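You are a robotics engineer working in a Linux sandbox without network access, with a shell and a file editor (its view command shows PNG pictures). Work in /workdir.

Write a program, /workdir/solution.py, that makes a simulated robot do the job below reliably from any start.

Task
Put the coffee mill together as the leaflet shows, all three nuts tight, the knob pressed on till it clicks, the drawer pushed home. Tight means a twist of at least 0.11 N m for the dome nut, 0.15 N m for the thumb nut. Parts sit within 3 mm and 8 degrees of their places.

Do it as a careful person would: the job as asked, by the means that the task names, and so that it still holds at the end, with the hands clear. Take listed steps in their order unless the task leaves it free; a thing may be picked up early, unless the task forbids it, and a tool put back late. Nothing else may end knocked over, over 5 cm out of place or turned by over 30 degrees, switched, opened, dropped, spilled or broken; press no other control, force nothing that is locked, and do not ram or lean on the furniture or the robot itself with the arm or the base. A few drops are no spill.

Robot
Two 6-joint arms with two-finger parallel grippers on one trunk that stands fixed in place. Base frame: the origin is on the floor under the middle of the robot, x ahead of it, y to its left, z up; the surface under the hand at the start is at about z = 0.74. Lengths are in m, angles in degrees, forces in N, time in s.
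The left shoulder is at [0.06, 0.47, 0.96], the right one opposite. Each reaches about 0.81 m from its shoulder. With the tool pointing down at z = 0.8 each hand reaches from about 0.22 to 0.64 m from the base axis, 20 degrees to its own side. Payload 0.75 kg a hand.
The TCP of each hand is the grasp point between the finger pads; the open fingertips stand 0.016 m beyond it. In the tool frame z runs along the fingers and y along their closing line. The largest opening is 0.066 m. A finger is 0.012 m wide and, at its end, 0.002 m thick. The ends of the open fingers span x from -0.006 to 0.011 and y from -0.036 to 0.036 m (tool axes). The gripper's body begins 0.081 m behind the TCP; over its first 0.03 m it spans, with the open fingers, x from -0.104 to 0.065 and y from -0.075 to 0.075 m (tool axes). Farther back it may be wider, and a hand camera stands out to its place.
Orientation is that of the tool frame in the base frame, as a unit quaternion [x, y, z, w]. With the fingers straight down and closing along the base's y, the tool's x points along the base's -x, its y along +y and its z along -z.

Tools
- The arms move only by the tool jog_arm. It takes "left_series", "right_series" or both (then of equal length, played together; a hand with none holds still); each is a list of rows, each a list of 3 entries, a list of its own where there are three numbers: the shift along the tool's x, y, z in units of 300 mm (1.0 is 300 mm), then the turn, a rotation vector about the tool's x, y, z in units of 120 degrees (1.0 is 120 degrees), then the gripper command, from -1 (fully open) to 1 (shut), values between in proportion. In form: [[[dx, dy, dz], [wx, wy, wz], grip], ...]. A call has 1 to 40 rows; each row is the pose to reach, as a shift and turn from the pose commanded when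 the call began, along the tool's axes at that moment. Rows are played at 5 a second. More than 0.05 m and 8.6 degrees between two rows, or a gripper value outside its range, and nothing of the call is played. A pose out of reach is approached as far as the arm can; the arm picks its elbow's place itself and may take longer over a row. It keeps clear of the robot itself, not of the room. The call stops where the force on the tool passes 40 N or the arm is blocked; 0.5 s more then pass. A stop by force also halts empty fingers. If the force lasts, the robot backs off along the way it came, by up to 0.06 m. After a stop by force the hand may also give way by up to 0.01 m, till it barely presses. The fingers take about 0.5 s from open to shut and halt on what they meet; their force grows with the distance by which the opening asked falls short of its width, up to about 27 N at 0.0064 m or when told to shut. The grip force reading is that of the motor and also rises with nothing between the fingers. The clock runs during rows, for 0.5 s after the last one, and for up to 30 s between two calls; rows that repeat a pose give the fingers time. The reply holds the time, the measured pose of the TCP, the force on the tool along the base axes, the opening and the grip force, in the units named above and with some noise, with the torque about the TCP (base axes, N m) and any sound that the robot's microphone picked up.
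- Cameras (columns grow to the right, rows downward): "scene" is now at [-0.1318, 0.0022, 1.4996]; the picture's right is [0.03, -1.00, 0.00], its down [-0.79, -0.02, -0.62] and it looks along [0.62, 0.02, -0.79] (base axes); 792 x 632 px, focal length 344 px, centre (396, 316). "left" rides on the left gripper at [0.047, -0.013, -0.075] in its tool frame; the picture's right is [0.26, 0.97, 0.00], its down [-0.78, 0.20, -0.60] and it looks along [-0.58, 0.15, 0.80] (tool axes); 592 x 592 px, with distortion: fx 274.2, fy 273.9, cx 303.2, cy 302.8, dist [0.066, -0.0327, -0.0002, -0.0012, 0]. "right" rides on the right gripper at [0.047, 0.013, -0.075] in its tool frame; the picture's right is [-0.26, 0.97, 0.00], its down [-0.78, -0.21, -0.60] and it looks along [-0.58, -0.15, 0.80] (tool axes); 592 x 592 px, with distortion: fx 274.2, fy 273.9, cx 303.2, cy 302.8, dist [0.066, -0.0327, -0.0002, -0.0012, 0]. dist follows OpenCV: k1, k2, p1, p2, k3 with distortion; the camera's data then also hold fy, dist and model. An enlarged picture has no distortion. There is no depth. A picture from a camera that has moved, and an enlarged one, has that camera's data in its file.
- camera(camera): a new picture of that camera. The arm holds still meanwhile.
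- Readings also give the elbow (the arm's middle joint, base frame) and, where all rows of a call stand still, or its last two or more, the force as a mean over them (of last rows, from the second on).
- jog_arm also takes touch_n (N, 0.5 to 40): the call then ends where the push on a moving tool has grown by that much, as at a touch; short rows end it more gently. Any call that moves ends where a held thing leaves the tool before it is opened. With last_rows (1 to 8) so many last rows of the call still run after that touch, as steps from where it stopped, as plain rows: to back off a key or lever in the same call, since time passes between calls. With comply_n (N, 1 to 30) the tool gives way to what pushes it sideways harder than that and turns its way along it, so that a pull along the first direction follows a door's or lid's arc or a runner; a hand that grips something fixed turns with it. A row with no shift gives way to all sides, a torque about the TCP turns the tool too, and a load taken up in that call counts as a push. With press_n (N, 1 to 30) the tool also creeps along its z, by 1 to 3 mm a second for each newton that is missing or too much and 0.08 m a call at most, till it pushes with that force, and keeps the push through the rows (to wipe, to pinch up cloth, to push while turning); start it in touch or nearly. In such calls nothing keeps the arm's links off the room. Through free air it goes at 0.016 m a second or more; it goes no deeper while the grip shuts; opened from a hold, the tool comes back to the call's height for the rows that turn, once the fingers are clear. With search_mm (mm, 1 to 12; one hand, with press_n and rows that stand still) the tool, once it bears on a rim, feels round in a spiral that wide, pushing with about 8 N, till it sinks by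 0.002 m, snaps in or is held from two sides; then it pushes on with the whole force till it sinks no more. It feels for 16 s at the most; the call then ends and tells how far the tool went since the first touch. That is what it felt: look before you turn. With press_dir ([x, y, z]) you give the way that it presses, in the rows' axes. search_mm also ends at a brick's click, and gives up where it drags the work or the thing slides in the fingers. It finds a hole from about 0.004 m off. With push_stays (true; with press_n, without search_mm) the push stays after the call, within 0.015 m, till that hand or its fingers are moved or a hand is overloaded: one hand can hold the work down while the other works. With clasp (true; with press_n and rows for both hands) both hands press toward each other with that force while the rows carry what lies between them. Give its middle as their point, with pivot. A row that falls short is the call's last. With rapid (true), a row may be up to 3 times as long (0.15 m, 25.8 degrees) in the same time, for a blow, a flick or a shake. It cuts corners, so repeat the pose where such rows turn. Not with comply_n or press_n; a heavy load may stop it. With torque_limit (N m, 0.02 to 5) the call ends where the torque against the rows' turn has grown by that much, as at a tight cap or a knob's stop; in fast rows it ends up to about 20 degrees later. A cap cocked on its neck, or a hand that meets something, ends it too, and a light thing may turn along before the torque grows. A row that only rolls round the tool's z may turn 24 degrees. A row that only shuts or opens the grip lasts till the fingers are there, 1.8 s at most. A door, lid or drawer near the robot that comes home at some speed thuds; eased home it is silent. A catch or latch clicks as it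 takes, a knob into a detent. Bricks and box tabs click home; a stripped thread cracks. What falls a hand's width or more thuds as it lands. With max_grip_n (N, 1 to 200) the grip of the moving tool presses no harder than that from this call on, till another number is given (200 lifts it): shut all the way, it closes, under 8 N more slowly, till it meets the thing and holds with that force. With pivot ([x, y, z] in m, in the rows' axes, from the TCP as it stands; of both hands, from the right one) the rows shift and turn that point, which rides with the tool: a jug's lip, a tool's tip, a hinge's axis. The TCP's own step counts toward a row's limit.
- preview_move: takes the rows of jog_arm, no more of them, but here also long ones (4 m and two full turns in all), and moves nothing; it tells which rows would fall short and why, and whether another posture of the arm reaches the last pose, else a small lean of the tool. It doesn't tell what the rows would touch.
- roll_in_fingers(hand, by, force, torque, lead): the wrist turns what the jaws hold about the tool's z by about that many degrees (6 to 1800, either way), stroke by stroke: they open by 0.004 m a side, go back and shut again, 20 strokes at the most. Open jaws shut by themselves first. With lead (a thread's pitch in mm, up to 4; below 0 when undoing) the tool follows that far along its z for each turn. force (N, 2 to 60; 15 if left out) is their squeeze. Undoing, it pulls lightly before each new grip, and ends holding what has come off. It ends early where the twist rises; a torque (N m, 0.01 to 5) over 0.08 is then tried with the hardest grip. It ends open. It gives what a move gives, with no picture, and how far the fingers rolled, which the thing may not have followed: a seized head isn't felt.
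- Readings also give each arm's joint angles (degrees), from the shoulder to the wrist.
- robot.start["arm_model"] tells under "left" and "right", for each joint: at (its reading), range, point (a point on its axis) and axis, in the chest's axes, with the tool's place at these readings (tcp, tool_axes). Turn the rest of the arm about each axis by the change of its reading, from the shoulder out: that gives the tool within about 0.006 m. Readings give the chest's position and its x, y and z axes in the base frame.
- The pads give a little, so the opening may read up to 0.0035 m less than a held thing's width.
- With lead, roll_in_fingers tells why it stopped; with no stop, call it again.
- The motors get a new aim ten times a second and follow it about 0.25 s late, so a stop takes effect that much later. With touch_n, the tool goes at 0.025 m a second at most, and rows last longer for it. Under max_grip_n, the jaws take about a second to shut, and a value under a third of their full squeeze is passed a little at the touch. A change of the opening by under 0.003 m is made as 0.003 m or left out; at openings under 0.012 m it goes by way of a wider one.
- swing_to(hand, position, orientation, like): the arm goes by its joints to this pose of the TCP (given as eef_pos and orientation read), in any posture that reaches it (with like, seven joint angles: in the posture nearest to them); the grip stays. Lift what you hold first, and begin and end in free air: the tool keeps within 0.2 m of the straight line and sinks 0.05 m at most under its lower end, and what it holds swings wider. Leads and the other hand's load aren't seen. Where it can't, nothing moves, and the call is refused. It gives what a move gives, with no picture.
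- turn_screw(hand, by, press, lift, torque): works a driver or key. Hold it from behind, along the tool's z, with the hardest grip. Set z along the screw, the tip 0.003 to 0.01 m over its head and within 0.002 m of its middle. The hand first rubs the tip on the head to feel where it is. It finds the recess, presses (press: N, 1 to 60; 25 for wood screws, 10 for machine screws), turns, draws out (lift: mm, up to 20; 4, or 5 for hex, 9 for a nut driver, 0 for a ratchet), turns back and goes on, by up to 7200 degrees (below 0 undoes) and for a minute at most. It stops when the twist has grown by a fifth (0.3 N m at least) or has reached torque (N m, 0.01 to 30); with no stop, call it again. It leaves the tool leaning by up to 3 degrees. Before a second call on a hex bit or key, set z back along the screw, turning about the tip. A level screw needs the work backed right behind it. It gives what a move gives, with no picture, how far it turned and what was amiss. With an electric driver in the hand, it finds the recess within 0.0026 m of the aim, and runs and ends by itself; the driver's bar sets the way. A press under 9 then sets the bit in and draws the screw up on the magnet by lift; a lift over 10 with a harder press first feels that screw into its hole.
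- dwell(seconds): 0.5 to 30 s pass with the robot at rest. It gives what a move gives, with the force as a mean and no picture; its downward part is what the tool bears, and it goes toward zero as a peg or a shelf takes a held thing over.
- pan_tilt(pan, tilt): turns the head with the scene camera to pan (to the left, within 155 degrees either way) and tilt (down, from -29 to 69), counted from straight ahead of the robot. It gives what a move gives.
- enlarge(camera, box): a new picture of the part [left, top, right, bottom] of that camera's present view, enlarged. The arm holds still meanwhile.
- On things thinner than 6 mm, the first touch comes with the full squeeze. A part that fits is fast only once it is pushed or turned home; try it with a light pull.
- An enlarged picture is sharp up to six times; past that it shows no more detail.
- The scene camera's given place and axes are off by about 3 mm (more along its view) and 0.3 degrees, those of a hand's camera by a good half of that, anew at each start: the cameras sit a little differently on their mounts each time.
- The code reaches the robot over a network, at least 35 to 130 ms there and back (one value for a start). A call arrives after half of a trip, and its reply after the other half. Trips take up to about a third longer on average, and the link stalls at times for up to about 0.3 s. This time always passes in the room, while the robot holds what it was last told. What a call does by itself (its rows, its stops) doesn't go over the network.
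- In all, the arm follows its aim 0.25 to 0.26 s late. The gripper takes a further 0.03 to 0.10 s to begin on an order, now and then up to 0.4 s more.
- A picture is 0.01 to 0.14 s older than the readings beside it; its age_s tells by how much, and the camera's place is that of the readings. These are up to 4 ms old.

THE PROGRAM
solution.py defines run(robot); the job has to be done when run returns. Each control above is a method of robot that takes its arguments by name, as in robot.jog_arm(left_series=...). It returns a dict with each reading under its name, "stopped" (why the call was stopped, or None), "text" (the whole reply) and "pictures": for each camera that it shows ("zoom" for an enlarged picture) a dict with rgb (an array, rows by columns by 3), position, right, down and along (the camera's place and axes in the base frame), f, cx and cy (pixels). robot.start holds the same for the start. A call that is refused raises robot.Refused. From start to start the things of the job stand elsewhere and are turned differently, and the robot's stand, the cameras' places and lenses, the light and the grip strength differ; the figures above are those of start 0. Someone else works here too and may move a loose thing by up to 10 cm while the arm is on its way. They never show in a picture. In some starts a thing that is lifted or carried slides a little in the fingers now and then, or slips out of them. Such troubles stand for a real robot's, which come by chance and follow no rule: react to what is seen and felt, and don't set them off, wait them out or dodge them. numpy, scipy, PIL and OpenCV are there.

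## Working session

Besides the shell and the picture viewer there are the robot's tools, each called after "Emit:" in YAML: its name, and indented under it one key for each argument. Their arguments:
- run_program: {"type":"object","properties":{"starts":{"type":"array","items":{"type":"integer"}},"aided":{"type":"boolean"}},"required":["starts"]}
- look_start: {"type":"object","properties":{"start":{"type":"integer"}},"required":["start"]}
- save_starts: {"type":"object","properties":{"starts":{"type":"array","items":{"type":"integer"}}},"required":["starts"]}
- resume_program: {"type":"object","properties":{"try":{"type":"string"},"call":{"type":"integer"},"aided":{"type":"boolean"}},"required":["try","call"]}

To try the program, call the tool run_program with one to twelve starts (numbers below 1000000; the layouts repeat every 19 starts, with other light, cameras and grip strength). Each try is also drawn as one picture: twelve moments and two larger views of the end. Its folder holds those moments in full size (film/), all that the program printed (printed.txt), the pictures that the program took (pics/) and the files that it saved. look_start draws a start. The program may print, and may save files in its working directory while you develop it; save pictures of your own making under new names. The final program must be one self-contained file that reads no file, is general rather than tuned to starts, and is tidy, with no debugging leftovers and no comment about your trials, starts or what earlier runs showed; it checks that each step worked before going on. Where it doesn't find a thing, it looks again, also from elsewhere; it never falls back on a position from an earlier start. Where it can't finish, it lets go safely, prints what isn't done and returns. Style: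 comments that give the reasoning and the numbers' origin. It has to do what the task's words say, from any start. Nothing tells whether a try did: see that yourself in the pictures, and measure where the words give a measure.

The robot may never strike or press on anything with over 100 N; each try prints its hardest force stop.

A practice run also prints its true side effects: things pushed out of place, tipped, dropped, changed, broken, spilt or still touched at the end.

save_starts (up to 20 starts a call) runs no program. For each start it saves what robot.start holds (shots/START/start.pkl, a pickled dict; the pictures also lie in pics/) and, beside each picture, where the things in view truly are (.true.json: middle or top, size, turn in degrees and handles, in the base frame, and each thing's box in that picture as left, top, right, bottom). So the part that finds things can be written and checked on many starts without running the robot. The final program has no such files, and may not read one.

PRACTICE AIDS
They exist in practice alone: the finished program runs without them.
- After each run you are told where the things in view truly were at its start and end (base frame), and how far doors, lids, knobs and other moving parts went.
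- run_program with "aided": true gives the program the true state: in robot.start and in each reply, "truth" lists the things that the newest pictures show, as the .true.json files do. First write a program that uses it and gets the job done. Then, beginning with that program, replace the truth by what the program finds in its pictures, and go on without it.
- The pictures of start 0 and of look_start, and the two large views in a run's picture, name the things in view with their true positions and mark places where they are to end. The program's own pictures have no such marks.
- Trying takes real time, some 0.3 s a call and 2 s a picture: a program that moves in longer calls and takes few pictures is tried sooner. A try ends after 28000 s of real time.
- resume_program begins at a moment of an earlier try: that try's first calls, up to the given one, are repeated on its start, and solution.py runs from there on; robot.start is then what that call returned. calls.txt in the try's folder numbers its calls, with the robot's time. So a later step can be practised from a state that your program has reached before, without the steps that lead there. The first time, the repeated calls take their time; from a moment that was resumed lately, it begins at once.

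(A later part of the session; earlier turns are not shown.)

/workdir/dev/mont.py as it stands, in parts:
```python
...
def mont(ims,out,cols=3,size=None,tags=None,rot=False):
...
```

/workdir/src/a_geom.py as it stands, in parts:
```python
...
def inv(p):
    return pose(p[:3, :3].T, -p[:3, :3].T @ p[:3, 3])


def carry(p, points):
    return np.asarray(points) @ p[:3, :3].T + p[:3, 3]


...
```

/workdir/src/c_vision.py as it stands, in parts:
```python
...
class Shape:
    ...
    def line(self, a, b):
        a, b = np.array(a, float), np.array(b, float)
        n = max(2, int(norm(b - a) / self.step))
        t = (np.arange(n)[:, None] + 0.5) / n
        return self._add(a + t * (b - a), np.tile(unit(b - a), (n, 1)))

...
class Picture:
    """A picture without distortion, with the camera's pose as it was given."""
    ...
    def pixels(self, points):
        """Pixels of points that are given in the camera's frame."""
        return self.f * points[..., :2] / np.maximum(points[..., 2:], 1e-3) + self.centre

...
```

```bash
cd /workdir; cat dev/viz.py; cat dev/h2.py; cat dev/f1.py; cat dev/g2.py; cat dev/h1.py; cat dev/mont.py; cat dev/e9.py
```

```text
import sys,pickle,time
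sys.path.insert(0,'/workdir/dev')
from mont import mont
for f in ['a_geom','c_vision']: exec(open(f'/workdir/src/{f}.py').read())
np.set_printoptions(precision=4, suppress=True, linewidth=200)
def draw(sights,x,im=None,k=1,col=(0,255,0)):
    im=cv2.resize(sights[0].picture.rgb,None,fx=k,fy=k,interpolation=cv2.INTER_CUBIC) if im is None else im
    for s in sights:
        s.sample(x)
        for u in s.picture.pixels(carry(s.place(x),s.points)):
            v=np.rint((u+0.5)*k-0.5).astype(int); im[max(v[1],0):v[1]+1+(k>1),max(v[0],0):v[0]+1+(k>1)]=col
    return im
def bundle(make,P,free,groups,iters=5,reach=(3,2.5,2,1.5,1.5,1.5,1.5,1.5),sig=2.0):
    """groups: list of [sights, x, spread]; fits shape params + x of each group"""
    P=dict(P); P0=dict(P)
    for it in range(iters):
        sh=make(P); pert=[make({**P,k:P[k]+1e-4}) for k in free]
        H=np.eye(len(free))/sig**2; b=np.array([P0[k]-P[k] for k in free])/sig**2
        for g in groups:
            sights,x,sp=g; sp=np.asarray(sp,float)
            for s in sights: s.shape=sh
            x,_=refine(sights,x,sp,reaches=(reach[it],)*2); g[1]=x
            A=np.eye(len(x)); a=-x/sp; B=np.zeros((len(x),len(free)))
            for s in sights:
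                if s.support==0: continue
                found,w=s.found; here=s.place(x); eye=inv(here)[:3,3]
                px,n,rates=s.linearise(x,sp); e=((found-px)*n).sum(1)
                p0=sh.outline(eye)[0]; D=[]
                for q in pert:
                    p1=q.outline(eye)[0]
                    if len(p1)!=len(p0): D.append(np.zeros(len(px))); continue
                    D.append(((s.picture.pixels(carry(here,p1[s.index]))-s.picture.pixels(carry(here,p0[s.index])))*n).sum(1)/1e-4)
                D=np.array(D).T/3; Jx=np.einsum('ni,nik->nk',n,rates)/3; e=e/3
                A+=Jx.T@(Jx*w[:,None]); a+=Jx.T@(w*e); B+=Jx.T@(D*w[:,None]); H+=D.T@(D*w[:,None]); b+=D.T@(w*e)
            H-=B.T@np.linalg.solve(A,B); b-=B.T@np.linalg.solve(A,a)
        d=np.linalg.solve(H,b)
        for k,v in zip(free,d): P[k]+=float(np.clip(v,-1,1))
    sd=np.sqrt(np.diag(np.linalg.inv(H)))
    print(' '.join(f'{k}={P[k]:.2f}({s:.2f})' for k,s in zip(free,sd)))
    return P
exec(open('/workdir/dev/h1.py').read().split("if __name__=='__main__':\n    W")[0])
Z=pickle.load(open('dev/z0.pkl','rb'))
log,pics=pickle.load(open('runs/003_start0/e1.pkl','rb'))
class D(dict):
    __getattr__=dict.__getitem__
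def nut(p): p=D(p); return Shape(.5).drum(p.rn,0,p.rn,p.zn,rims=(1,0)).drum(p.r,p.zn,p.r,p.h).circle(p.rc,p.h)
def spring(p): p=D(p); return Shape(.5).drum(p.r,p.z0,p.r,p.h,rims=(1,0)).circle(p.r,p.h).circle(p.rc,p.h+.5)
def collar(p): p=D(p); return Shape(.5).drum(p.r,0,p.r,p.h).circle(p.rc,p.h)
def dome(p): p=D(p); return Shape(.5).drum(p.r,0,p.r,p.z1).drum(p.r,p.z1,p.r2,p.z2,rims=(0,1))
def knob(p): p=D(p); return Shape(.5).drum(p.r0,0,p.r1,p.z1).drum(p.r1,p.z1,p.r2,p.z2,rims=(0,1)).drum(p.r2,p.z2,p.r3,p.z3,rims=(0,1)).drum(p.r3,p.z3,p.r4,p.h,rims=(0,1))
def ring(p): p=D(p); return Shape(.7).box(-p.a,p.a,-p.a,p.a,0,p.z1).drum(p.r,p.z1,p.r,p.h).circle(p.rc,p.h).circle(p.ri,p.h-1.2)
def hopper(p):
    p=D(p); s=Shape(1).drum(p.rn,0,p.rn,p.zn,rims=(1,0)).drum(p.rn,p.zn,p.r,p.h,rims=(0,1)).circle(p.ri,p.h)
    s.solids=s.solids[:1]; s.drum(p.rn,p.zn,p.r-4,p.h-6,rims=(0,0)); s.frusta.pop()
    s.circle(p.rb,p.hb).circle(p.rh,p.hb)
    for g in (-1,1):
        for z in (0,p.t): s.line((g*24,p.w,z),(g*p.l,p.w,z)).line((g*24,-p.w,z),(g*p.l,-p.w,z)).line((g*p.l,-p.w,z),(g*p.l,p.w,z))
        s.circle(p.re,p.t,(g*70,0))
        for k in (-1,1): s.line((k*p.wb,g*11,p.hb2),(k*p.wb,g*35,p.hb2))
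    return s.block(-p.l,p.l,-p.w,p.w,0,p.t)
def crank(p):
    p=D(p); s=Shape(.7).box(-p.a,p.a,-p.a,p.a,0,p.h).rectangle(-p.q,p.q,-p.q,p.q,p.h)
    s.box(p.a,p.l-p.r+1,-p.w,p.w,p.z0,p.z1).drum(p.r,0,p.r,p.hb,at=(p.l,0)).drum(p.rp,p.hb,p.rp,p.hp-1.5,at=(p.l,0),rims=(1,0)).circle(p.rt,p.hp,(p.l,0))
    return s
def drawer(p):
    p=D(p); s=Shape(1).box(-p.w,p.w,0,p.l,p.z0,p.h).rectangle(-p.w+p.t,p.w-p.t,0,p.l-p.t,p.h).box(-p.pw,p.pw,-p.pt,0,0,p.ph)
    return s
def cone(p):
    p=D(p); return Shape(.7).drum(p.rp,0,p.rp,p.z0,rims=(1,0)).drum(p.r0,p.z0,p.r1,p.z1,rims=(0,0)).drum(p.r1,p.z1,p.r2,p.z2,rims=(0,1)).drum(p.rs,p.z2,p.rs,p.z3,rims=(1,0)).drum(p.rt,p.z4,p.rt,p.h-1,rims=(0,0)).circle(p.rt-1,p.h)
M={'thumb nut':(nut,dict(rn=6.5,zn=7,r=10.3,h=22,rc=3.6),(.413,.407,20)),
'shaft bush':(nut,dict(rn=6.8,zn=9,r=11,h=18,rc=5),(.598,.236,0)),
'burr spring':(spring,dict(r=7.4,z0=1.4,h=14.5,rc=4.6),(.45,.328,0)),
'thrust collar':(collar,dict(r=15.5,h=9,rc=5.2),(.415,-.384,0)),
'dome nut':(dome,dict(r=12,z1=9,r2=11,z2=13),(.357,-.137,0)),
'crank knob':(knob,dict(r0=10,r1=10,z1=13,r2=13,z2=19,r3=14,z3=28,r4=9,h=34),(.459,-.146,0)),
'ring burr':(ring,dict(a=23,z1=8,r=21,h=22,rc=17.3,ri=16),(.309,.328,58)),
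'bean hopper':(hopper,dict(rn=25,zn=14,r=41,h=38,ri=38,rb=10,hb=38,rh=7.3,t=3,w=9,l=81,re=4,wb=3,hb2=37),(.627,-.275,-20)),
'mill crank':(crank,dict(a=9,h=10,q=4,l=73,r=8,w=5,z0=1,z1=9,hb=10,rp=3,hp=25,rt=2.2),(.352,-.258,-51)),
'grounds drawer':(drawer,dict(w=28,l=86,z0=0,h=34,t=4,pw=33,pt=8,ph=40),(.344,.219,-8)),
'cone burr':(cone,dict(rp=4,z0=8,r0=12,r1=14,z1=14,r2=7,z2=30,rs=4,z3=88,z4=100,rt=3,h=112),(.498,.165,35))}
def prep(name):
    make,P,(X,Y,yaw)=M[name]; W=standing(X,Y,.74,yaw*DEG)
    if name=='mill crank': W=W@shift(x=-.036)
    if name=='grounds drawer': W=W@shift(y=-.030)
    if name=='crank knob': W=standing(X,Y,.753,KY*DEG)@spin(y=81*DEG)@shift(z=-.017)
    S=[]
    ps=[p for p in pics if p['tag'] in (name+'_top_z',name+'_obl_z')]
    for i,p in enumerate(ps):
        pic=Picture(p['c']); C=camera(pic,p['side'],p['r'],Z[p['side']])
        S.append(Sight(pic,make(P),lambda x,i=i,C=C:inv(C)@nudged(nudged(W,x[:6]),x[6+6*i:12+6*i])))
    t=.1 if name=='crank knob' else .001
    sp=np.array([.002,.002,.001,t,t,.03 if t<.01 else .3]+([.0008]*3+[.005]*3)*2)
    return make,P,S,sp
KY=180-41
if __name__=='__main__':
    ims=[]
    for name in sys.argv[1:] or M:
        make,P,S,sp=prep(name); x=np.zeros(18)
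        for i in range(2):
            sub=Sight(S[i].picture,S[i].shape,lambda y,i=i:S[i].place(np.r_[np.zeros(6+6*i),y,np.zeros(6-6*i)]))
            x[6+6*i:12+6*i]=search([sub],np.zeros(6),np.r_[.002,.002,.001,np.maximum(sp[3:6],.005)])
        x[:6]=(x[6:12]+x[12:])/2; x[6:12]-=x[:6]; x[12:]-=x[:6]
        g=[[S,x,sp]]; print(name,end=': '); P=bundle(make,P,list(P),g,iters=8,reach=[8,6,5,4,3,2,2,2],sig=1.)
        print('   ',(g[0][1][:3]/MM).round(1),(g[0][1][3:6]/DEG).round(1),(g[0][1][[6,7,8,12,13,14]]/MM).round(1),[round(s.support,2) for s in S])
        for s in S:
            im=draw([s],g[0][1],k=2); u=s.picture.pixels(carry(s.place(g[0][1]),s.shape.corners))*2; c=(u.min(0)+u.max(0))/2; h=(u.max(0)-u.min(0)).max()*.56
            ims.append(np.ascontiguousarray(cv2.getRectSubPix(im,(int(2*h),int(2*h)),tuple(c))[::-1,::-1]))
    mont(ims,'dev/m0.png',6 if len(ims)>8 else 4,330 if len(ims)>8 else 500)
exec(open('/workdir/dev/viz.py').read())
P0=dict(tx=86,ty=66,tz=80,tb=72,rec=23.75,rd=72,inn=16,bz=70,br=10,bh=4.8,bx=88,by=68,bt=8,wx=82,wy=62,ow=29,oz=43,sz=93,sx=70)
def make_case(p):
    s=Shape(1.5); g=lambda k:p[k]
    s.box(-g('tx'),g('tx'),-g('ty'),g('ty'),g('tb'),g('tb')+0.01); s.solids=[]; s.points=s.points[:0]; s.tangents=s.tangents[:0]
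    tx,ty,r,n=g('tx'),g('ty'),g('rec'),g('inn')
    s.rectangle(-tx,tx,-ty,ty,g('tz')).rectangle(-tx,tx,-ty,ty,g('tb')).rectangle(-r,r,-r,r,g('tz')).rectangle(-n,n,-n,n,g('rd'))
    s.block(-tx,-r,-ty,ty,g('tb'),g('tz')).block(r,tx,-ty,ty,g('tb'),g('tz')).block(-r-1,r+1,-ty,-r,g('tb'),g('tz')).block(-r-1,r+1,r,ty,g('tb'),g('tz'))
    s.circle(g('br'),g('bz'))
    s.block(-g('wx'),g('wx'),-g('wy'),g('wy'),g('bt'),g('bz')-1)
    for x in (-1,1):
        s.block(min(x*n,x*g('wx')),max(x*n,x*g('wx')),-g('wy'),g('wy'),g('bz')-2,g('rd'))
        s.block(-g('wx'),g('wx'),min(x*n,x*g('wy')),max(x*n,x*g('wy')),g('bz')-2,g('rd'))
        s.drum(3,g('tz'),3,g('sz')-1,at=(x*g('sx'),0),rims=(True,False)); s.circle(2.1,g('sz'),(x*g('sx'),0))
        for y in (-1,1): s.line((x*g('wx'),y*g('wy'),g('bt')),(x*g('wx'),y*g('wy'),g('tb')))
    s.rectangle(-g('bx'),g('bx'),-g('by'),g('by'),g('bt')).rectangle(-g('bx'),g('bx'),-g('by'),g('by'),0.5).block(-g('bx'),g('bx'),-g('by'),g('by'),0,g('bt'))
    o=g('ow'); s.loop([(-o,-g('wy'),g('bt')),(-o,-g('wy'),g('oz')),(o,-g('wy'),g('oz')),(o,-g('wy'),g('bt'))])
    return s
def fingers():
    s=Shape()
    for y in (-1,1):
        s.solid([(x,y*v,16) for x in (-6,6) for v in (33,36)]+[(x,y*v,-60) for x in (-30,30) for v in (33,55)])
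    return s
def tool_of(r,side): return pose(Rotation.from_quat(r[side+'_orientation']).as_matrix(),r[side+'_eef_pos'])
if __name__=='__main__':
    case=make_case(P0); F=fingers()
    out={}
    for st in [0,2,7]:
        start,log,pics=pickle.load(open(f'/workdir/runs/006_start{st}/e.pkl','rb'))
        t=[t for t in start['truth'] if t['name']=='mill case'][0]
        W=standing(*t['centre'][:2],0.74,t['yaw']*DEG)
        ims=[];res=[]
        for p in pics[1:]:
            pic=Picture(p['c']); t0=time.time()
            if p['side']=='scene':
                s=Sight(pic,case,lambda x:inv(pic.given)@nudged(W,np.r_[x[:3],0,0,x[3]])); sp=[.006,.006,.003,.02]
                x,cov=fit([s],sp); print('scene',x,s.support); ims.append(draw([s],x)); continue
            p['r']=[l for l in log if l['side']==p['side'] and np.allclose(l['cmd'],p['cmd'])][0]['r']
            tool=tool_of(p['r'],p['side']); mount=inv(tool)@pic.given
            s=Sight(pic,case,lambda x:inv(nudged(tool,x)@mount)@W,[(F,lambda x:inv(mount),0.002)])
            x,cov=fit([s],[.006]*3+[.05]*3)
            print(p['side'],(x[:3]*1000).round(1),(x[3:]/DEG).round(2),round(s.support,2),(mount[:3,3]*1000).round(1),round(time.time()-t0,1),p['r'][p['side']+'_joint angles']) if st==0 else 0
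            ims.append(draw([s],x)); res.append((p,x,s.support))
        out[st]=(W,res)
        if st==0: mont(ims[:12],'/workdir/dev/m0.png',4,450)
    pickle.dump(out,open('/workdir/dev/f1.pkl','wb'))
exec(open('/workdir/dev/viz.py').read())
def tool_of(r,side): return pose(Rotation.from_quat(r[side+'_orientation']).as_matrix(),r[side+'_eef_pos'])
P=dict(ax=7,bx=-0.9,az=15.6,bz=15.4,ay=0,by=0,fx=-25,fy=6.5,rx0=8.2,ry0=3.2,rx1=16.4,ry1=19.7)
def make(p):
    s=Shape(1.0); g=lambda *k:[p[i] if isinstance(i,str) else i for i in k]
    s.line(g('ax','ay','az'),g('bx','by','bz'))
    s.line(g('bx','by','bz'),g('fx','fy',-50.5))
    s.line(g('rx0','ry0',15.5),g('rx1','ry1',-24))
    return s
log,p5=pickle.load(open('dev/e5.pkl','rb'))
def sights(c,r,side):
    pic=Picture(c); mount=inv(tool_of(r,side))@pic.given; gap=r[side+'_finger_gap']
    return [Sight(pic,make(P),lambda x,sg=sg:inv(nudged(mount,x))@np.diag([1,sg,1,1.])@shift(y=gap/2)) for sg in (-1,1)]
sp=np.array([.002]*3+[.003]*3)
groups=[[sum([sights(p['c'],p['r'],'left') for p in p5[-7:-2]],[]),np.zeros(6),sp]]
for s in range(19):
    st=pickle.load(open(f'shots/{s}/start.pkl','rb'))
    for side in ('left','right'): groups.append([sights(st['pictures'][side],st,side),np.zeros(6),sp])
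free=['ax','bx','az','bz','by','fx','fy','rx0','ry0','rx1','ry1']
for g in groups: g[1]=search(g[0],g[1],sp)
P=bundle(make,P,free,groups,iters=8,reach=[4,4,3,3,3,3,2,2],sig=5)
for g in groups:
    for s in g[0]: s.shape=make(P)
    g[1]=search(g[0],g[1]*0,sp)
P=bundle(make,P,free,groups,iters=8,reach=[4,3,3,2,2,1.5,1.5,1.5],sig=5)
X=np.array([g[1] for g in groups]); print((X[:,:3]/MM).round(1).T,(X[:,3:]/DEG).round(2).T); print(X[1:].mean(0),X[1:].std(0)); print([round(s.support,2) for g in groups for s in g[0]])
x,cov=refine(groups[0][0],groups[0][1],sp); print(np.sqrt(np.diag(cov)))
x,cov=refine(groups[1][0],groups[1][1],sp); print(np.sqrt(np.diag(cov)))
ims=[draw(groups[0][0][i:i+2],groups[0][1],k=1) for i in (0,4,8)]+[draw(g[0],g[1]) for g in groups[2:7]]
mont([i[150:] for i in ims],'dev/m0.png',3)
exec(open('/workdir/dev/f1.py').read().split("if __name__")[0]); exec(open('/workdir/src/b_arm.py').read())
st0=pickle.load(open('shots/0/start.pkl','rb'))
LK={s:Linkage(st0['arm_model'][s],np.array(st0['chest position'])) for s in ('left','right')}
NOM={s:inv(tool_of(st0,s))@Picture(st0['pictures'][s]).given for s in LK}
FIX={'left':np.array([1.6,-.5,-1.3,0,0,0])*MM,'right':np.array([3.5,-2.8,-2.9,0,0,0])*MM}
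def camera(pic,side,r,zero):
    L=LK[side]; q=L.inverse(pic.given@inv(NOM[side]))
    return L.forward(q+zero)@inv(L.forward(q))@pic.given@inv(NOM[side])@nudged(NOM[side],FIX[side])
if __name__=='__main__':
    W,res=pickle.load(open('dev/f1.pkl','rb'))[0]; Z={}
    for side in LK:
        obs=[]
        for p,x,sup in res:
            if p['side']==side and sup>0.7:
                pic=Picture(p['c']); tool=tool_of(p['r'],side); obs.append((pic,p['r'],nudged(tool,x)@inv(tool)@pic.given))
        f=lambda z:np.concatenate([offset(camera(pic,side,r,z),C)/np.r_[[.001]*3,[.006]*3] for pic,r,C in obs])
        o=least_squares(f,np.zeros(6),loss='soft_l1'); Z[side]=o.x; print(side,o.x/DEG,np.abs(o.fun.reshape(-1,6)).mean(0))
    pickle.dump(Z,open('dev/z0.pkl','wb'))
import sys,pickle
from PIL import Image, ImageDraw
def mont(ims,out,cols=3,size=None,tags=None,rot=False):
    ims=[Image.fromarray(i) if not isinstance(i,Image.Image) else i for i in ims]
    if rot: ims=[i.rotate(180) for i in ims]
    w,h=(size,size) if size else ims[0].size
    W=Image.new('RGB',(cols*w,((len(ims)+cols-1)//cols)*h))
    for i,im in enumerate(ims):
        im=im.copy()
        if size: 
            k=size/max(im.size); im=im.resize((int(im.size[0]*k),int(im.size[1]*k)),Image.LANCZOS)
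        if tags: ImageDraw.Draw(im).text((3,3),str(tags[i]),fill=(255,0,255))
        W.paste(im,((i%cols)*w,(i//cols)*h))
    W.save(out)
import pickle
np.set_printoptions(precision=1, suppress=True, linewidth=200)
def run(robot):
    for side,sg in (('left',1),('right',-1)):
        a=Arm(robot,side)
        for i,(X,Y,Z,yaw,t,mode) in enumerate([(.32,0,.92,-50,0,0),(.32,0,.92,-50,0,1),(.32,0,.92,-50,0,2),(.38,0,.84,-20,0,1),(.3,.1,.80,-20,0,1)]):
            C=standing(X,Y*sg,Z,yaw*sg*DEG)@spin(y=np.pi-t*DEG)
            q=a.reach(shift(z=.04)@C); up=np.array([0,-6*DEG,0,0,0,0])
            a.follow([a.posture+up,q+up,q])
            u=unit((C[:3,3]-a.links.shoulder)*[1,1,0]); B=np.array([u,np.cross(UP,u),UP]); out=[]
            for k in range(14):
                e=B@a.miss(C,(0,0,0)); g=0.5*(mode>0)*(k>1)
                d=B.T@np.r_[e[:2]*g,-.003]; n=3 if mode==2 else 1
                a.play([shift(*(d*(j+1)/n))@a.command for j in range(n)]); out.append(B@a.miss(C,(0,0,0))/MM)
            out=np.array(out); print(side,i,mode); print(' r',out[:,0]); print(' t',out[:,1]); print(' dz',np.diff(out[:,2]))
        a.follow([a.posture+2*up,a.reach(standing(.4,.42*sg,1.05)@spin(y=np.pi))])
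```

View /workdir/start0/pics/000_scene.png

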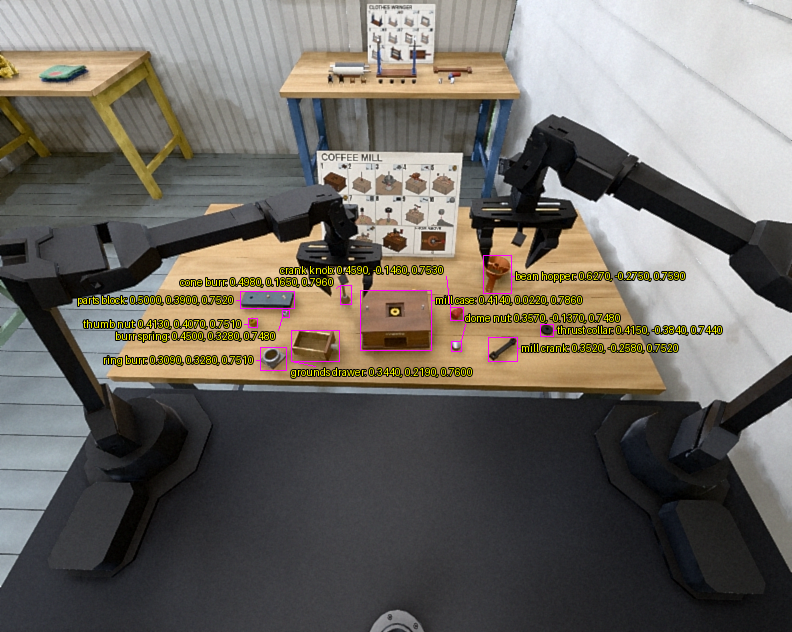

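```bash
cd /workdir; cat > dev/i1.py <<'EOF'
exec(open('/workdir/dev/viz.py').read())
ims=[]
for s in range(19):
    st=pickle.load(open(f'shots/{s}/start.pkl','rb')); p=Picture(st['pictures']['scene'])
    xs=np.arange(.95,.0,-.002); ys=np.arange(.8,-.8,-.002); Y,X=np.meshgrid(ys,xs)
    u=p.pixels(carry(inv(p.given),np.stack([X,Y,0*X+.74],-1))).astype(np.float32)
    im=cv2.remap(p.rgb,u[...,0],u[...,1],cv2.INTER_LINEAR)
    for x in (.2,.3): cv2.line(im,(0,int((.95-x)/.002)),(60,int((.95-x)/.002)),(255,0,0),1); cv2.line(im,(380,int((.95-x)/.002)),(420,int((.95-x)/.002)),(255,0,0),1)
    ims.append(cv2.resize(im,None,fx=.6,fy=.6,interpolation=cv2.INTER_AREA))
    t=json=None
    import json; J=json.load(open(f'shots/{s}/pics/000_scene.true.json')); T=[v for v in J.values() if isinstance(v,list) and v and isinstance(v[0],dict)][0]
    c=[t for t in T if t['name']=='mill case'][0]; print(s,c['centre'],c['yaw'], 'minx',round(min(t['centre'][0]-max(t['size'][:2])/2 for t in T if t['centre'][0]<1),3))
mont(ims,'dev/m0.png',4,tags=range(19))
EOF
python dev/i1.py; python - <<'EOF'
import json;J=json.load(open('/workdir/shots/0/pics/000_scene.true.json'));print(json.dumps(J)[:1500])
EOF
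```

```text
0 [0.414, 0.022, 0.786] -87.0 minx 0.286
1 [0.374, 0.015, 0.786] 111.0 minx 0.286
2 [0.476, 0.104, 0.786] 176.0 minx 0.298
3 [0.511, 0.061, 0.786] 36.0 minx 0.273
4 [0.25, -0.143, 0.786] 85.0 minx 0.162
5 [0.498, 0.101, 0.786] 90.0 minx 0.254
6 [0.449, 0.098, 0.786] -3.0 minx 0.326
7 [0.454, 0.121, 0.786] 82.0 minx 0.296
8 [0.427, 0.036, 0.786] -2.0 minx 0.279
9 [0.455, 0.068, 0.786] -176.0 minx 0.294
10 [0.485, 0.075, 0.786] -150.0 minx 0.281
11 [0.517, 0.079, 0.786] 87.0 minx 0.327
12 [0.499, 0.018, 0.786] 169.0 minx 0.278
13 [0.532, 0.061, 0.786] 110.0 minx 0.272
14 [0.457, 0.112, 0.786] -89.0 minx 0.252
15 [0.404, 0.073, 0.786] 45.0 minx 0.294
16 [0.463, 0.002, 0.786] -92.0 minx 0.296
17 [0.506, 0.084, 0.786] -92.0 minx 0.259
18 [0.492, 0.092, 0.786] 155.0 minx 0.328
{"time_s": 0.0, "things": [{"name": "mill case", "centre": [0.414, 0.022, 0.786], "size": [0.176, 0.136, 0.093], "yaw": -87.0, "tilt": 0, "foot_top_z": [0.74, 0.833], "box": [360, 290, 431, 350]}, {"name": "cone burr", "centre": [0.498, 0.165, 0.796], "size": [0.028, 0.028, 0.112], "yaw": 35.0, "tilt": 0, "foot_top_z": [0.74, 0.852], "box": [340, 285, 351, 304]}, {"name": "ring burr", "centre": [0.309, 0.328, 0.751], "size": [0.046, 0.046, 0.022], "yaw": 58.0, "tilt": 0, "foot_top_z": [0.74, 0.762], "box": [260, 347, 286, 370]}, {"name": "bean hopper", "centre": [0.627, -0.275, 0.759], "size": [0.162, 0.082, 0.038], "yaw": -20.0, "tilt": 0, "foot_top_z": [0.74, 0.778], "box": [483, 255, 511, 293]}, {"name": "shaft bush", "centre": [0.598, 0.236, 0.749], "size": [0.022, 0.022, 0.018], "yaw": 125.0, "tilt": 0, "foot_top_z": [0.74, 0.758]}, {"name": "burr spring", "centre": [0.45, 0.328, 0.748], "size": [0.015, 0.015, 0.016], "yaw": -17.0, "tilt": 0, "foot_top_z": [0.74, 0.756], "box": [282, 310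, 289, 317]}, {"name": "thrust collar", "centre": [0.415, -0.384, 0.744], "size": [0.032, 0.032, 0.009], "yaw": -62.0, "tilt": 0, "foot_top_z": [0.74, 0.749], "box": [540, 324, 553, 336]}, {"name": "mill crank", "centre": [0.352, -0.258, 0.752], "size": [0.09, 0.018, 0.025], "yaw": -51.0, "tilt": 0, "foot_top_z": [0.74, 0.765], "box": [488, 337, 517, 361]}, {"name": "grounds drawer", "centre": [0.344, 0.219, 0.76], "size": [0.066, 0.112, 0.04], "yaw": -8.0, "tilt": 0, "foot_top_z": [0.74,
```

View /workdir/dev/m0.png

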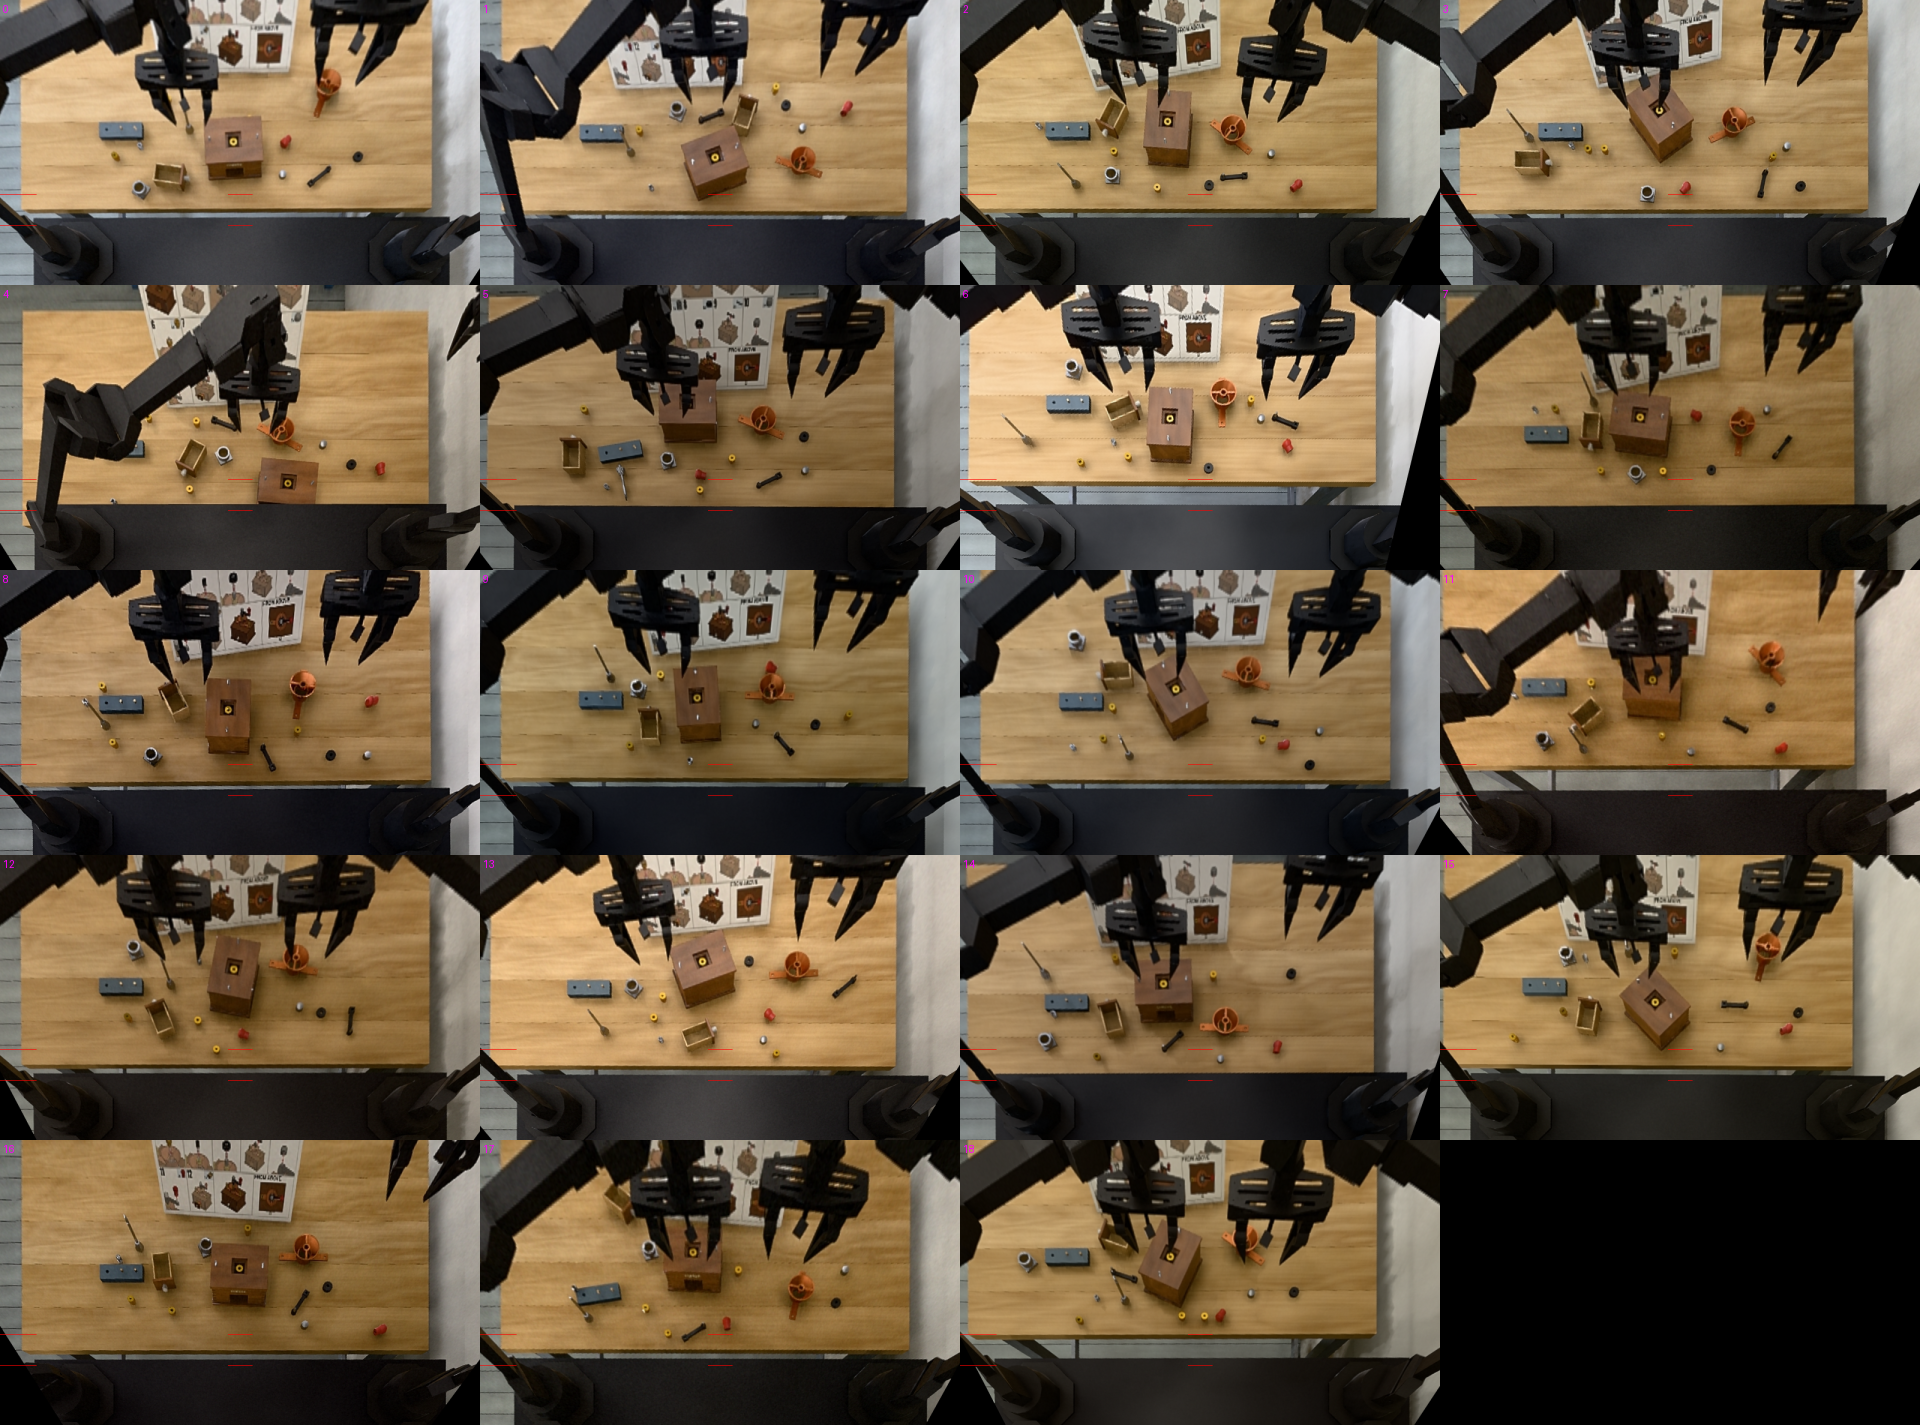

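```bash
cd /workdir
python - <<'EOF'
import pickle,numpy as np
st=pickle.load(open('/workdir/shots/0/start.pkl','rb'))
print(st.keys()); print(st['arm_model']['left']); print({k:(v if k!='rgb' else v.shape) for k,v in st['pictures']['left'].items()})
log,pics=pickle.load(open('/workdir/runs/003_start0/e1.pkl','rb'))
print([ (p['tag'],p['c']['rgb'].shape,round(p['c']['f'])) for p in pics][:12])
print(log[3] if isinstance(log,list) else '')
EOF
cat dev/base.py | head -80; cat runs/014_start13/calls.txt | head -5
```

```text
dict_keys(['stopped', 'text', 't', 'left_eef_pos', 'left_orientation', 'left_wrist_force', 'left_torque', 'left_finger_gap', 'left_finger_force', 'left_joint angles', 'left_elbow', 'right_eef_pos', 'right_orientation', 'right_wrist_force', 'right_torque', 'right_finger_gap', 'right_finger_force', 'right_joint angles', 'right_elbow', 'chest position', 'chest axes', 'head pan, tilt', 'pictures', 'arm_model'])
{'at': [52.11, 17.97, 0.0, 79.94, -0.08, 82.82, 52.05], 'range': [[-175.0, 175.0], [-104.0, 70.0], [0.0, 0.0], [2.0, 178.0], [-175.0, 175.0], [-105.0, 126.0], [-175.0, 175.0]], 'point': [[0.06, 0.47, -0.048], [0.06, 0.47, 0.0], [0.06, 0.47, 0.0], [0.1516, 0.3522, 0.267], [0.2733, 0.1959, 0.2395], [0.3341, 0.1177, 0.2257], [0.3334, 0.1189, 0.121]], 'axis': [[0.0, 0.0, -1.0], [0.7892, 0.6142, 0.0], [0.0, 0.0, 0.0], [0.7892, 0.6142, 0.0], [-0.6083, 0.7817, 0.1376], [0.7893, 0.614, 0.0014], [0.0067, -0.0109, 0.9999]], 'slides': [False, False, False, False, False, False, False], 'tcp': [0.3329, 0.1199, 0.026], 'tool_axes': [[-1.0, 0.0004, 0.0059], [0.0005, 0.9999, 0.0109], [-0.0059, 0.0109, -0.9999]]}
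{'position': array([0.287 , 0.1064, 1.0617]), 'right': array([-0.2572,  0.9663,  0.0114]), 'down': array([0.7791, 0.2004, 0.5939]), 'along': array([ 0.5716,  0.1616, -0.8044]), 'f': 274.2, 'cx': 303.2, 'cy': 302.8, 'fy': 273.9, 'dist': array([ 0.066 , -0.0327, -0.0002, -0.0012,  0.    ]), 'model': 'radial', 'age_s': 0.073, 'rgb': (592, 592, 3)}
[('ring burr_top', (592, 592, 3), 274), ('ring burr_top_z', (592, 592, 3), 1229), ('ring burr_obl', (592, 592, 3), 274), ('ring burr_obl_z', (592, 592, 3), 1498), ('thumb nut_top', (592, 592, 3), 274), ('thumb nut_top_z', (592, 592, 3), 1632), ('thumb nut_obl', (592, 592, 3), 274), ('thumb nut_obl_z', (592, 592, 3), 1632), ('burr spring_top', (592, 592, 3), 274), ('burr spring_top_z', (592, 592, 3), 1632), ('burr spring_obl', (592, 592, 3), 274), ('burr spring_obl_z', (592, 592, 3), 1632)]
{'side': 'left', 'cmd': array([[-7.87284369e-01,  4.95387352e-01, -3.67116730e-01,
         3.19678507e-01],
       [ 4.48973415e-01,  8.68672188e-01,  2.09359742e-01,
         3.36465490e-01],
       [ 4.22618262e-01,  2.82629599e-17, -9.06307787e-01,
         9.30000000e-01],
       [ 0.00000000e+00,  0.00000000e+00,  0.00000000e+00,
         1.00000000e+00]]), 'r': {'stopped': None, 'text': "t: 5.6\nleft_eef_pos: [0.3163, 0.337, 0.921]\nleft_orientation: [0.25, 0.941, 0.053, -0.222]\nleft_wrist_force: [-1.1, 1.9, -8.6]\nleft_torque: [-0.17, -0.28, -0.02]\nleft_finger_gap: 0.0659\nleft_finger_force: 0.0\nleft_joint angles: [27.6, 10.7, 0.0, 107.9, -0.3, 87.8, -2.1]\nleft_elbow: [0.161, 0.417, 1.2439]\nright_eef_pos: [0.3086, -0.1745, 1.094]\nright_orientation: [0.0, 1.0, -0.003, -0.004]\nright_wrist_force: [-0.9, -0.6, 0.0]\nright_torque: [0.01, -0.09, -0.06]\nright_finger_gap: 0.0659\nright_finger_force: 0.0\nright_joint angles: [49.8, 6.2, 0.0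, 75.9, 0.2, 98.6, 49.8]\nright_elbow: [0.119, -0.4, 1.252]\nleft joints allow a turn about the tool's z of: [170.0, -170.0]\nchest position: [-0.0, -0.0, 0.9599]\nchest axes: [[1.0, 0.0, 0.0], [0.0, 1.0, 0.0], [0.0, 0.0, 1.0]]\nhead pan, tilt: [1.7, 51.9]", 't': 5.6, 'left_eef_pos': [0.3163, 0.337, 0.921], 'left_orientation': [0.25, 0.941, 0.053, -0.222], 'left_wrist_force': [-1.1, 1.9, -8.6], 'left_torque': [-0.17, -0.28, -0.02], 'left_finger_gap': 0.0659, 'left_finger_force': 0.0, 'left_joint angles': [27.6, 10.7, 0.0, 107.9, -0.3, 87.8, -2.1], 'left_elbow': [0.161, 0.417, 1.2439], 'right_eef_pos': [0.3086, -0.1745, 1.094], 'right_orientation': [0.0, 1.0, -0.003, -0.004], 'right_wrist_force': [-0.9, -0.6, 0.0], 'right_torque': [0.01, -0.09, -0.06], 'right_finger_gap': 0.0659, 'right_finger_force': 0.0, 'right_joint angles': [49.8, 6.2, 0.0, 75.9, 0.2, 98.6, 49.8], 'right_elbow': [0.119, -0.4, 1.252], "left joints allow a turn about the tool's z of": [170.0, -170.0], 'chest position': [-0.0, -0.0, 0.9599], 'chest axes': [[1.0, 0.0, 0.0], [0.0, 1.0, 0.0], [0.0, 0.0, 1.0]], 'head pan, tilt': [1.7, 51.9], 'truth': [{'name': 'mill case', 'centre': [0.414, 0.022, 0.786], 'size': [0.176, 0.136, 0.093], 'yaw': -87.0, 'tilt': 0, 'foot_top_z': [0.74, 0.833]}, {'name': 'cone burr', 'centre': [0.498, 0.165, 0.796], 'size': [0.028, 0.028, 0.112], 'yaw': 35.0, 'tilt': 0, 'foot_top_z': [0.74, 0.852]}, {'name': 'ring burr', 'centre': [0.309, 0.328, 0.751], 'size': [0.046, 0.046, 0.022], 'yaw': 58.0, 'tilt': 0, 'foot_top_z': [0.74, 0.762]}, {'name': 'bean hopper', 'centre': [0.627, -0.275, 0.759], 'size': [0.162, 0.082, 0.038], 'yaw': -20.0, 'tilt': 0, 'foot_top_z': [0.74, 0.778]}, {'name': 'shaft bush', 'centre': [0.598, 0.236, 0.749], 'size': [0.022, 0.022, 0.018], 'yaw': 125.0, 'tilt':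 0, 'foot_top_z': [0.74, 0.758]}, {'name': 'burr spring', 'centre': [0.45, 0.328, 0.748], 'size': [0.015, 0.015, 0.016], 'yaw': -17.0, 'tilt': 0, 'foot_top_z': [0.74, 0.756]}, {'name': 'thrust collar', 'centre': [0.415, -0.384, 0.744], 'size': [0.032, 0.032, 0.009], 'yaw': -62.0, 'tilt': 0, 'foot_top_z': [0.74, 0.749]}, {'name': 'mill crank', 'centre': [0.352, -0.258, 0.752], 'size': [0.09, 0.018, 0.025], 'yaw': -51.0, 'tilt': 0, 'foot_top_z': [0.74, 0.765]}, {'name': 'grounds drawer', 'centre': [0.344, 0.219, 0.76], 'size': [0.066, 0.112, 0.04], 'yaw': -8.0, 'tilt': 0, 'foot_top_z': [0.74, 0.78]}, {'name': 'thumb nut', 'centre': [0.413, 0.407, 0.751], 'size': [0.021, 0.021, 0.022], 'yaw': 20.0, 'tilt': 0, 'foot_top_z': [0.74, 0.762]}, {'name': 'dome nut', 'centre': [0.357, -0.137, 0.748], 'size': [0.024, 0.024, 0.016], 'yaw': 158.0, 'tilt': 0, 'foot_top_z': [0.74, 0.756]}, {'name': 'crank knob', 'centre': [0.459, -0.146, 0.753], 'size': [0.028, 0.028, 0.034], 'yaw': -41.0, 'tilt': 81, 'foot_top_z': [0.737, 0.77]}, {'name': 'parts block', 'centre': [0.5, 0.39, 0.752], 'size': [0.14, 0.048, 0.024], 'yaw': -90.0, 'tilt': 0, 'foot_top_z': [0.74, 0.764]}]}}
import numpy as np, pickle, time, cv2
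from scipy.spatial.transform import Rotation as Rot
np.set_printoptions(precision=4, suppress=True, linewidth=200)
def rv(v): return Rot.from_rotvec(v).as_matrix()
def logR(R): return Rot.from_matrix(R).as_rotvec()
def T(R,p):
    M=np.eye(4); M[:3,:3]=R; M[:3,3]=p; return M
def inv(M): return T(M[:3,:3].T,-M[:3,:3].T@M[:3,3])
DOWN=np.diag([-1.,1,-1])
def Rz(a): return rv([0,0,np.radians(a)])
def Ry(a): return rv([0,np.radians(a),0])
def Rx(a): return rv([np.radians(a),0,0])
IDX=[0,1,3,4,5,6]
class Kin:
    def __init__(s,start,side):
        m=start['arm_model'][side]
        s.q0=np.radians(np.array(m['at'])[IDX]); c=np.array(start['chest position'])
        s.pt=np.array(m['point'])[IDX]+c; s.ax=np.array(m['axis'])[IDX]; s.ax/=np.linalg.norm(s.ax,axis=1)[:,None]
        s.rng=np.radians(np.array(m['range'])[IDX])
        R=Rot.from_matrix(np.array(m['tool_axes']).T).as_matrix()
        s.T0=T(R,np.array(m['tcp'])+c)
    def fk(s,q,jac=False):
        M=np.eye(4); A=[];P=[]
        for i in range(6):
            A.append(M[:3,:3]@s.ax[i]); P.append(M[:3,:3]@s.pt[i]+M[:3,3])
            R=rv(s.ax[i]*(q[i]-s.q0[i])); M=M@T(R,s.pt[i]-R@s.pt[i])
        M=M@s.T0
        if not jac: return M
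        A=np.array(A);P=np.array(P)
        return M,np.vstack([np.cross(A,M[:3,3]-P).T,A.T])
    def ik(s,M,q):
        q=q.copy()
        for _ in range(60):
            F,J=s.fk(q,True)
            e=np.r_[M[:3,3]-F[:3,3],logR(M[:3,:3]@F[:3,:3].T)]
            if np.abs(e).max()<1e-7: break
            d=np.linalg.solve(J.T@J+1e-6*np.eye(6),J.T@e)
            q+=d*min(1,0.4/np.abs(d).max())
        return q
class Arm:
    def __init__(s,robot,side,log):
        s.robot=robot; s.side=side; s.kin=Kin(robot.start,side) if 'arm_model' in robot.start else None
        s.log=log; s.grip=-1; s.note(robot.start); s.cmd=s.pose.copy()
    def note(s,r):
        s.r=r
        s.pose=T(Rot.from_quat(r[s.side+'_orientation']).as_matrix(),r[s.side+'_eef_pos'])
        s.q=np.radians(np.array(r[s.side+'_joint angles'])[IDX]); s.f=np.array(r[s.side+'_wrist_force'])
    def rows(s,poses,grip=None):
        if grip is not None: s.grip=grip
        I=inv(s.cmd); out=[]
        for M in poses:
            D=I@M
            out.append([(D[:3,3]/0.3).tolist(),(np.degrees(logR(D[:3,:3]))/120).tolist(),float(s.grip)])
        return out
    def play(s,poses,grip=None,**kw):
        r=s.robot.jog_arm(**{s.side+'_series':s.rows(poses,grip)},**kw)
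        s.cmd=poses[-1].copy(); s.note(r)
        s.log.append(dict(side=s.side,cmd=s.cmd.copy(),r={k:v for k,v in r.items() if k!='pictures'}))
        return r
    def line(s,M,step=0.03,ang=7,A=None):
        A=s.cmd if A is None else A
        w=logR(M[:3,:3]@A[:3,:3].T); d=M[:3,3]-A[:3,3]
        n=int(max(1,np.ceil(np.linalg.norm(d)/step),np.ceil(np.degrees(np.linalg.norm(w))/ang)))
        return [T(rv(w*k/n)@A[:3,:3],A[:3,3]+d*k/n) for k in range(1,n+1)]
    def go(s,M,step=0.03,hold=0,**kw):
        L=s.line(M,step)+[M]*hold
        for i in range(0,len(L),40): r=s.play(L[i:i+40],**kw)
        return r
    def err(s):
        return np.r_[(s.pose[:3,3]-s.cmd[:3,3])*1000,np.degrees(logR(s.pose[:3,:3]@s.cmd[:3,:3].T))]
def campose(c): return T(Rot.from_matrix(np.array([c['right'],c['down'],c['along']]).T).as_matrix(),np.array(c['position']))
def proj(c,X,C=None):
    C=campose(c) if C is None else C
    Y=(np.atleast_2d(X)-C[:3,3])@C[:3,:3]; x=Y[:,0]/Y[:,2]; y=Y[:,1]/Y[:,2]
    if 'dist' in c and c['dist'] is not None:
        k1,k2,p1,p2,k3=c['dist']; r=x*x+y*y; g=1+k1*r+k2*r*r+k3*r**3
        x,y=x*g+2*p1*x*y+p2*(r+2*x*x), y*g+p1*(r+2*y*y)+2*p2*x*y
    return np.c_[c['f']*x+c['cx'],c.get('fy',c['f'])*y+c['cy']]
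def truth_of(r):
    d={}
1 3.2 s jog_arm
2 4.0 s jog_arm
3 4.7 s jog_arm
4 5.5 s jog_arm
5 6.2 s jog_arm
```

```bash
cd /workdir; python dev/h2.py 2>&1 | tail -30
```

```text
thumb nut: rn=7.29(0.22) zn=7.66(0.35) r=10.40(0.05) h=21.35(0.32) rc=3.55(0.09)
    [-0.3 -3.8 -1.4] [-0.  0. -0.] [ 0.7 -1.2  0.3 -0.8  0.6 -1.3] [0.9, 0.94]
shaft bush: rn=6.96(0.16) zn=9.31(0.25) r=11.19(0.06) h=18.13(0.21) rc=5.14(0.07)
    [ 4.  -2.6 -1.3] [-0.  0. -0.] [ 0.3 -3.   1.1  0.3  2.6 -1.9] [0.98, 0.97]
burr spring: r=7.30(0.06) z0=0.68(0.67) h=13.52(0.65) rc=4.72(0.09)
    [-0.2 -1.9 -1.7] [-0.  0.  0.] [ 0.8 -1.3  0.  -0.8  1.  -1.1] [0.83, 0.78]
thrust collar: r=15.89(0.07) h=8.77(0.14) rc=4.95(0.06)
    [-0.2  0.1  0.6] [-0.  0. -0.] [-0.2 -0.5  0.5  0.2  0.5 -0.1] [0.72, 0.75]
dome nut: r=12.14(0.09) z1=9.47(0.28) r2=11.16(0.08) z2=13.10(0.26)
    [-1.7  1.2 -0.8] [-0.  0.  0.] [ 2.1 -1.6  0.5 -2.4  1.8 -1. ] [0.91, 0.26]
crank knob: r0=9.57(0.20) r1=10.30(0.18) z1=14.29(0.21) r2=13.58(0.17) z2=19.31(0.24) r3=15.02(0.16) z3=28.87(0.22) r4=9.55(0.29) h=35.29(0.24)
    [ 5.6 -5.1 -1.5] [-4.1 -5.   2.8] [-2.4  5.5  0.6  3.3 -6.3 -1.6] [0.66, 0.19]
ring burr: a=22.59(0.11) z1=7.79(0.18) r=20.38(0.11) h=20.92(0.22) rc=16.62(0.09) ri=16.00(1.00)
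    [-1.2 -0.3 -0.7] [-0.   0.  -0.1] [ 0.5  0.4  0.3 -0.7 -0.5 -0.7] [0.88, 0.67]
bean hopper: rn=24.79(0.40) zn=14.32(0.88) r=41.39(0.20) h=37.60(0.32) ri=37.74(0.19) rb=11.26(0.29) hb=37.48(0.45) rh=7.70(0.32) t=3.39(0.32) w=10.58(0.18) l=81.19(0.38) re=3.95(0.35) wb=3.23(0.22) hb2=37.23(0.41)
    [-0.8  0.4  0.9] [0.  0.  0.2] [-0.2 -0.8  0.2  0.1  0.8  0.3] [0.96, 0.9]
mill crank: a=8.66(0.08) h=10.23(0.25) q=3.55(0.16) l=72.49(0.28) r=8.69(0.11) w=5.35(0.06) z0=0.08(0.23) z1=8.15(0.21) hb=10.30(0.34) rp=3.35(0.16) hp=24.79(0.40) rt=2.51(0.21)
    [-0.4  0.5  0.4] [ 0.  -0.  -0.3] [-0.2 -0.5  0.6  0.1  0.5 -0.4] [0.94, 0.98]
grounds drawer: w=28.38(0.17) l=86.66(0.38) z0=-0.31(0.60) h=32.70(0.54) t=3.98(0.15) pw=32.73(0.38) pt=7.34(0.28) ph=39.98(0.61)
    [ 0.1  3.  -1.8] [0.  0.  0.1] [-0.  -0.9  0.1  0.   1.4 -1.2] [0.97, 0.51]
cone burr: rp=4.25(0.65) z0=7.96(0.99) r0=12.13(0.90) r1=14.00(0.48) z1=13.76(0.85) r2=6.84(0.27) z2=29.45(0.66) rs=3.82(0.11) z3=88.00(1.00) z4=100.00(1.00) rt=2.72(0.23) h=111.65(0.82)
    [ 1.7  0.1 -1.4] [-0.  0.  0.] [-0.1 -1.6  0.2  0.3  1.7 -1.1] [0.98, 0.94]
```

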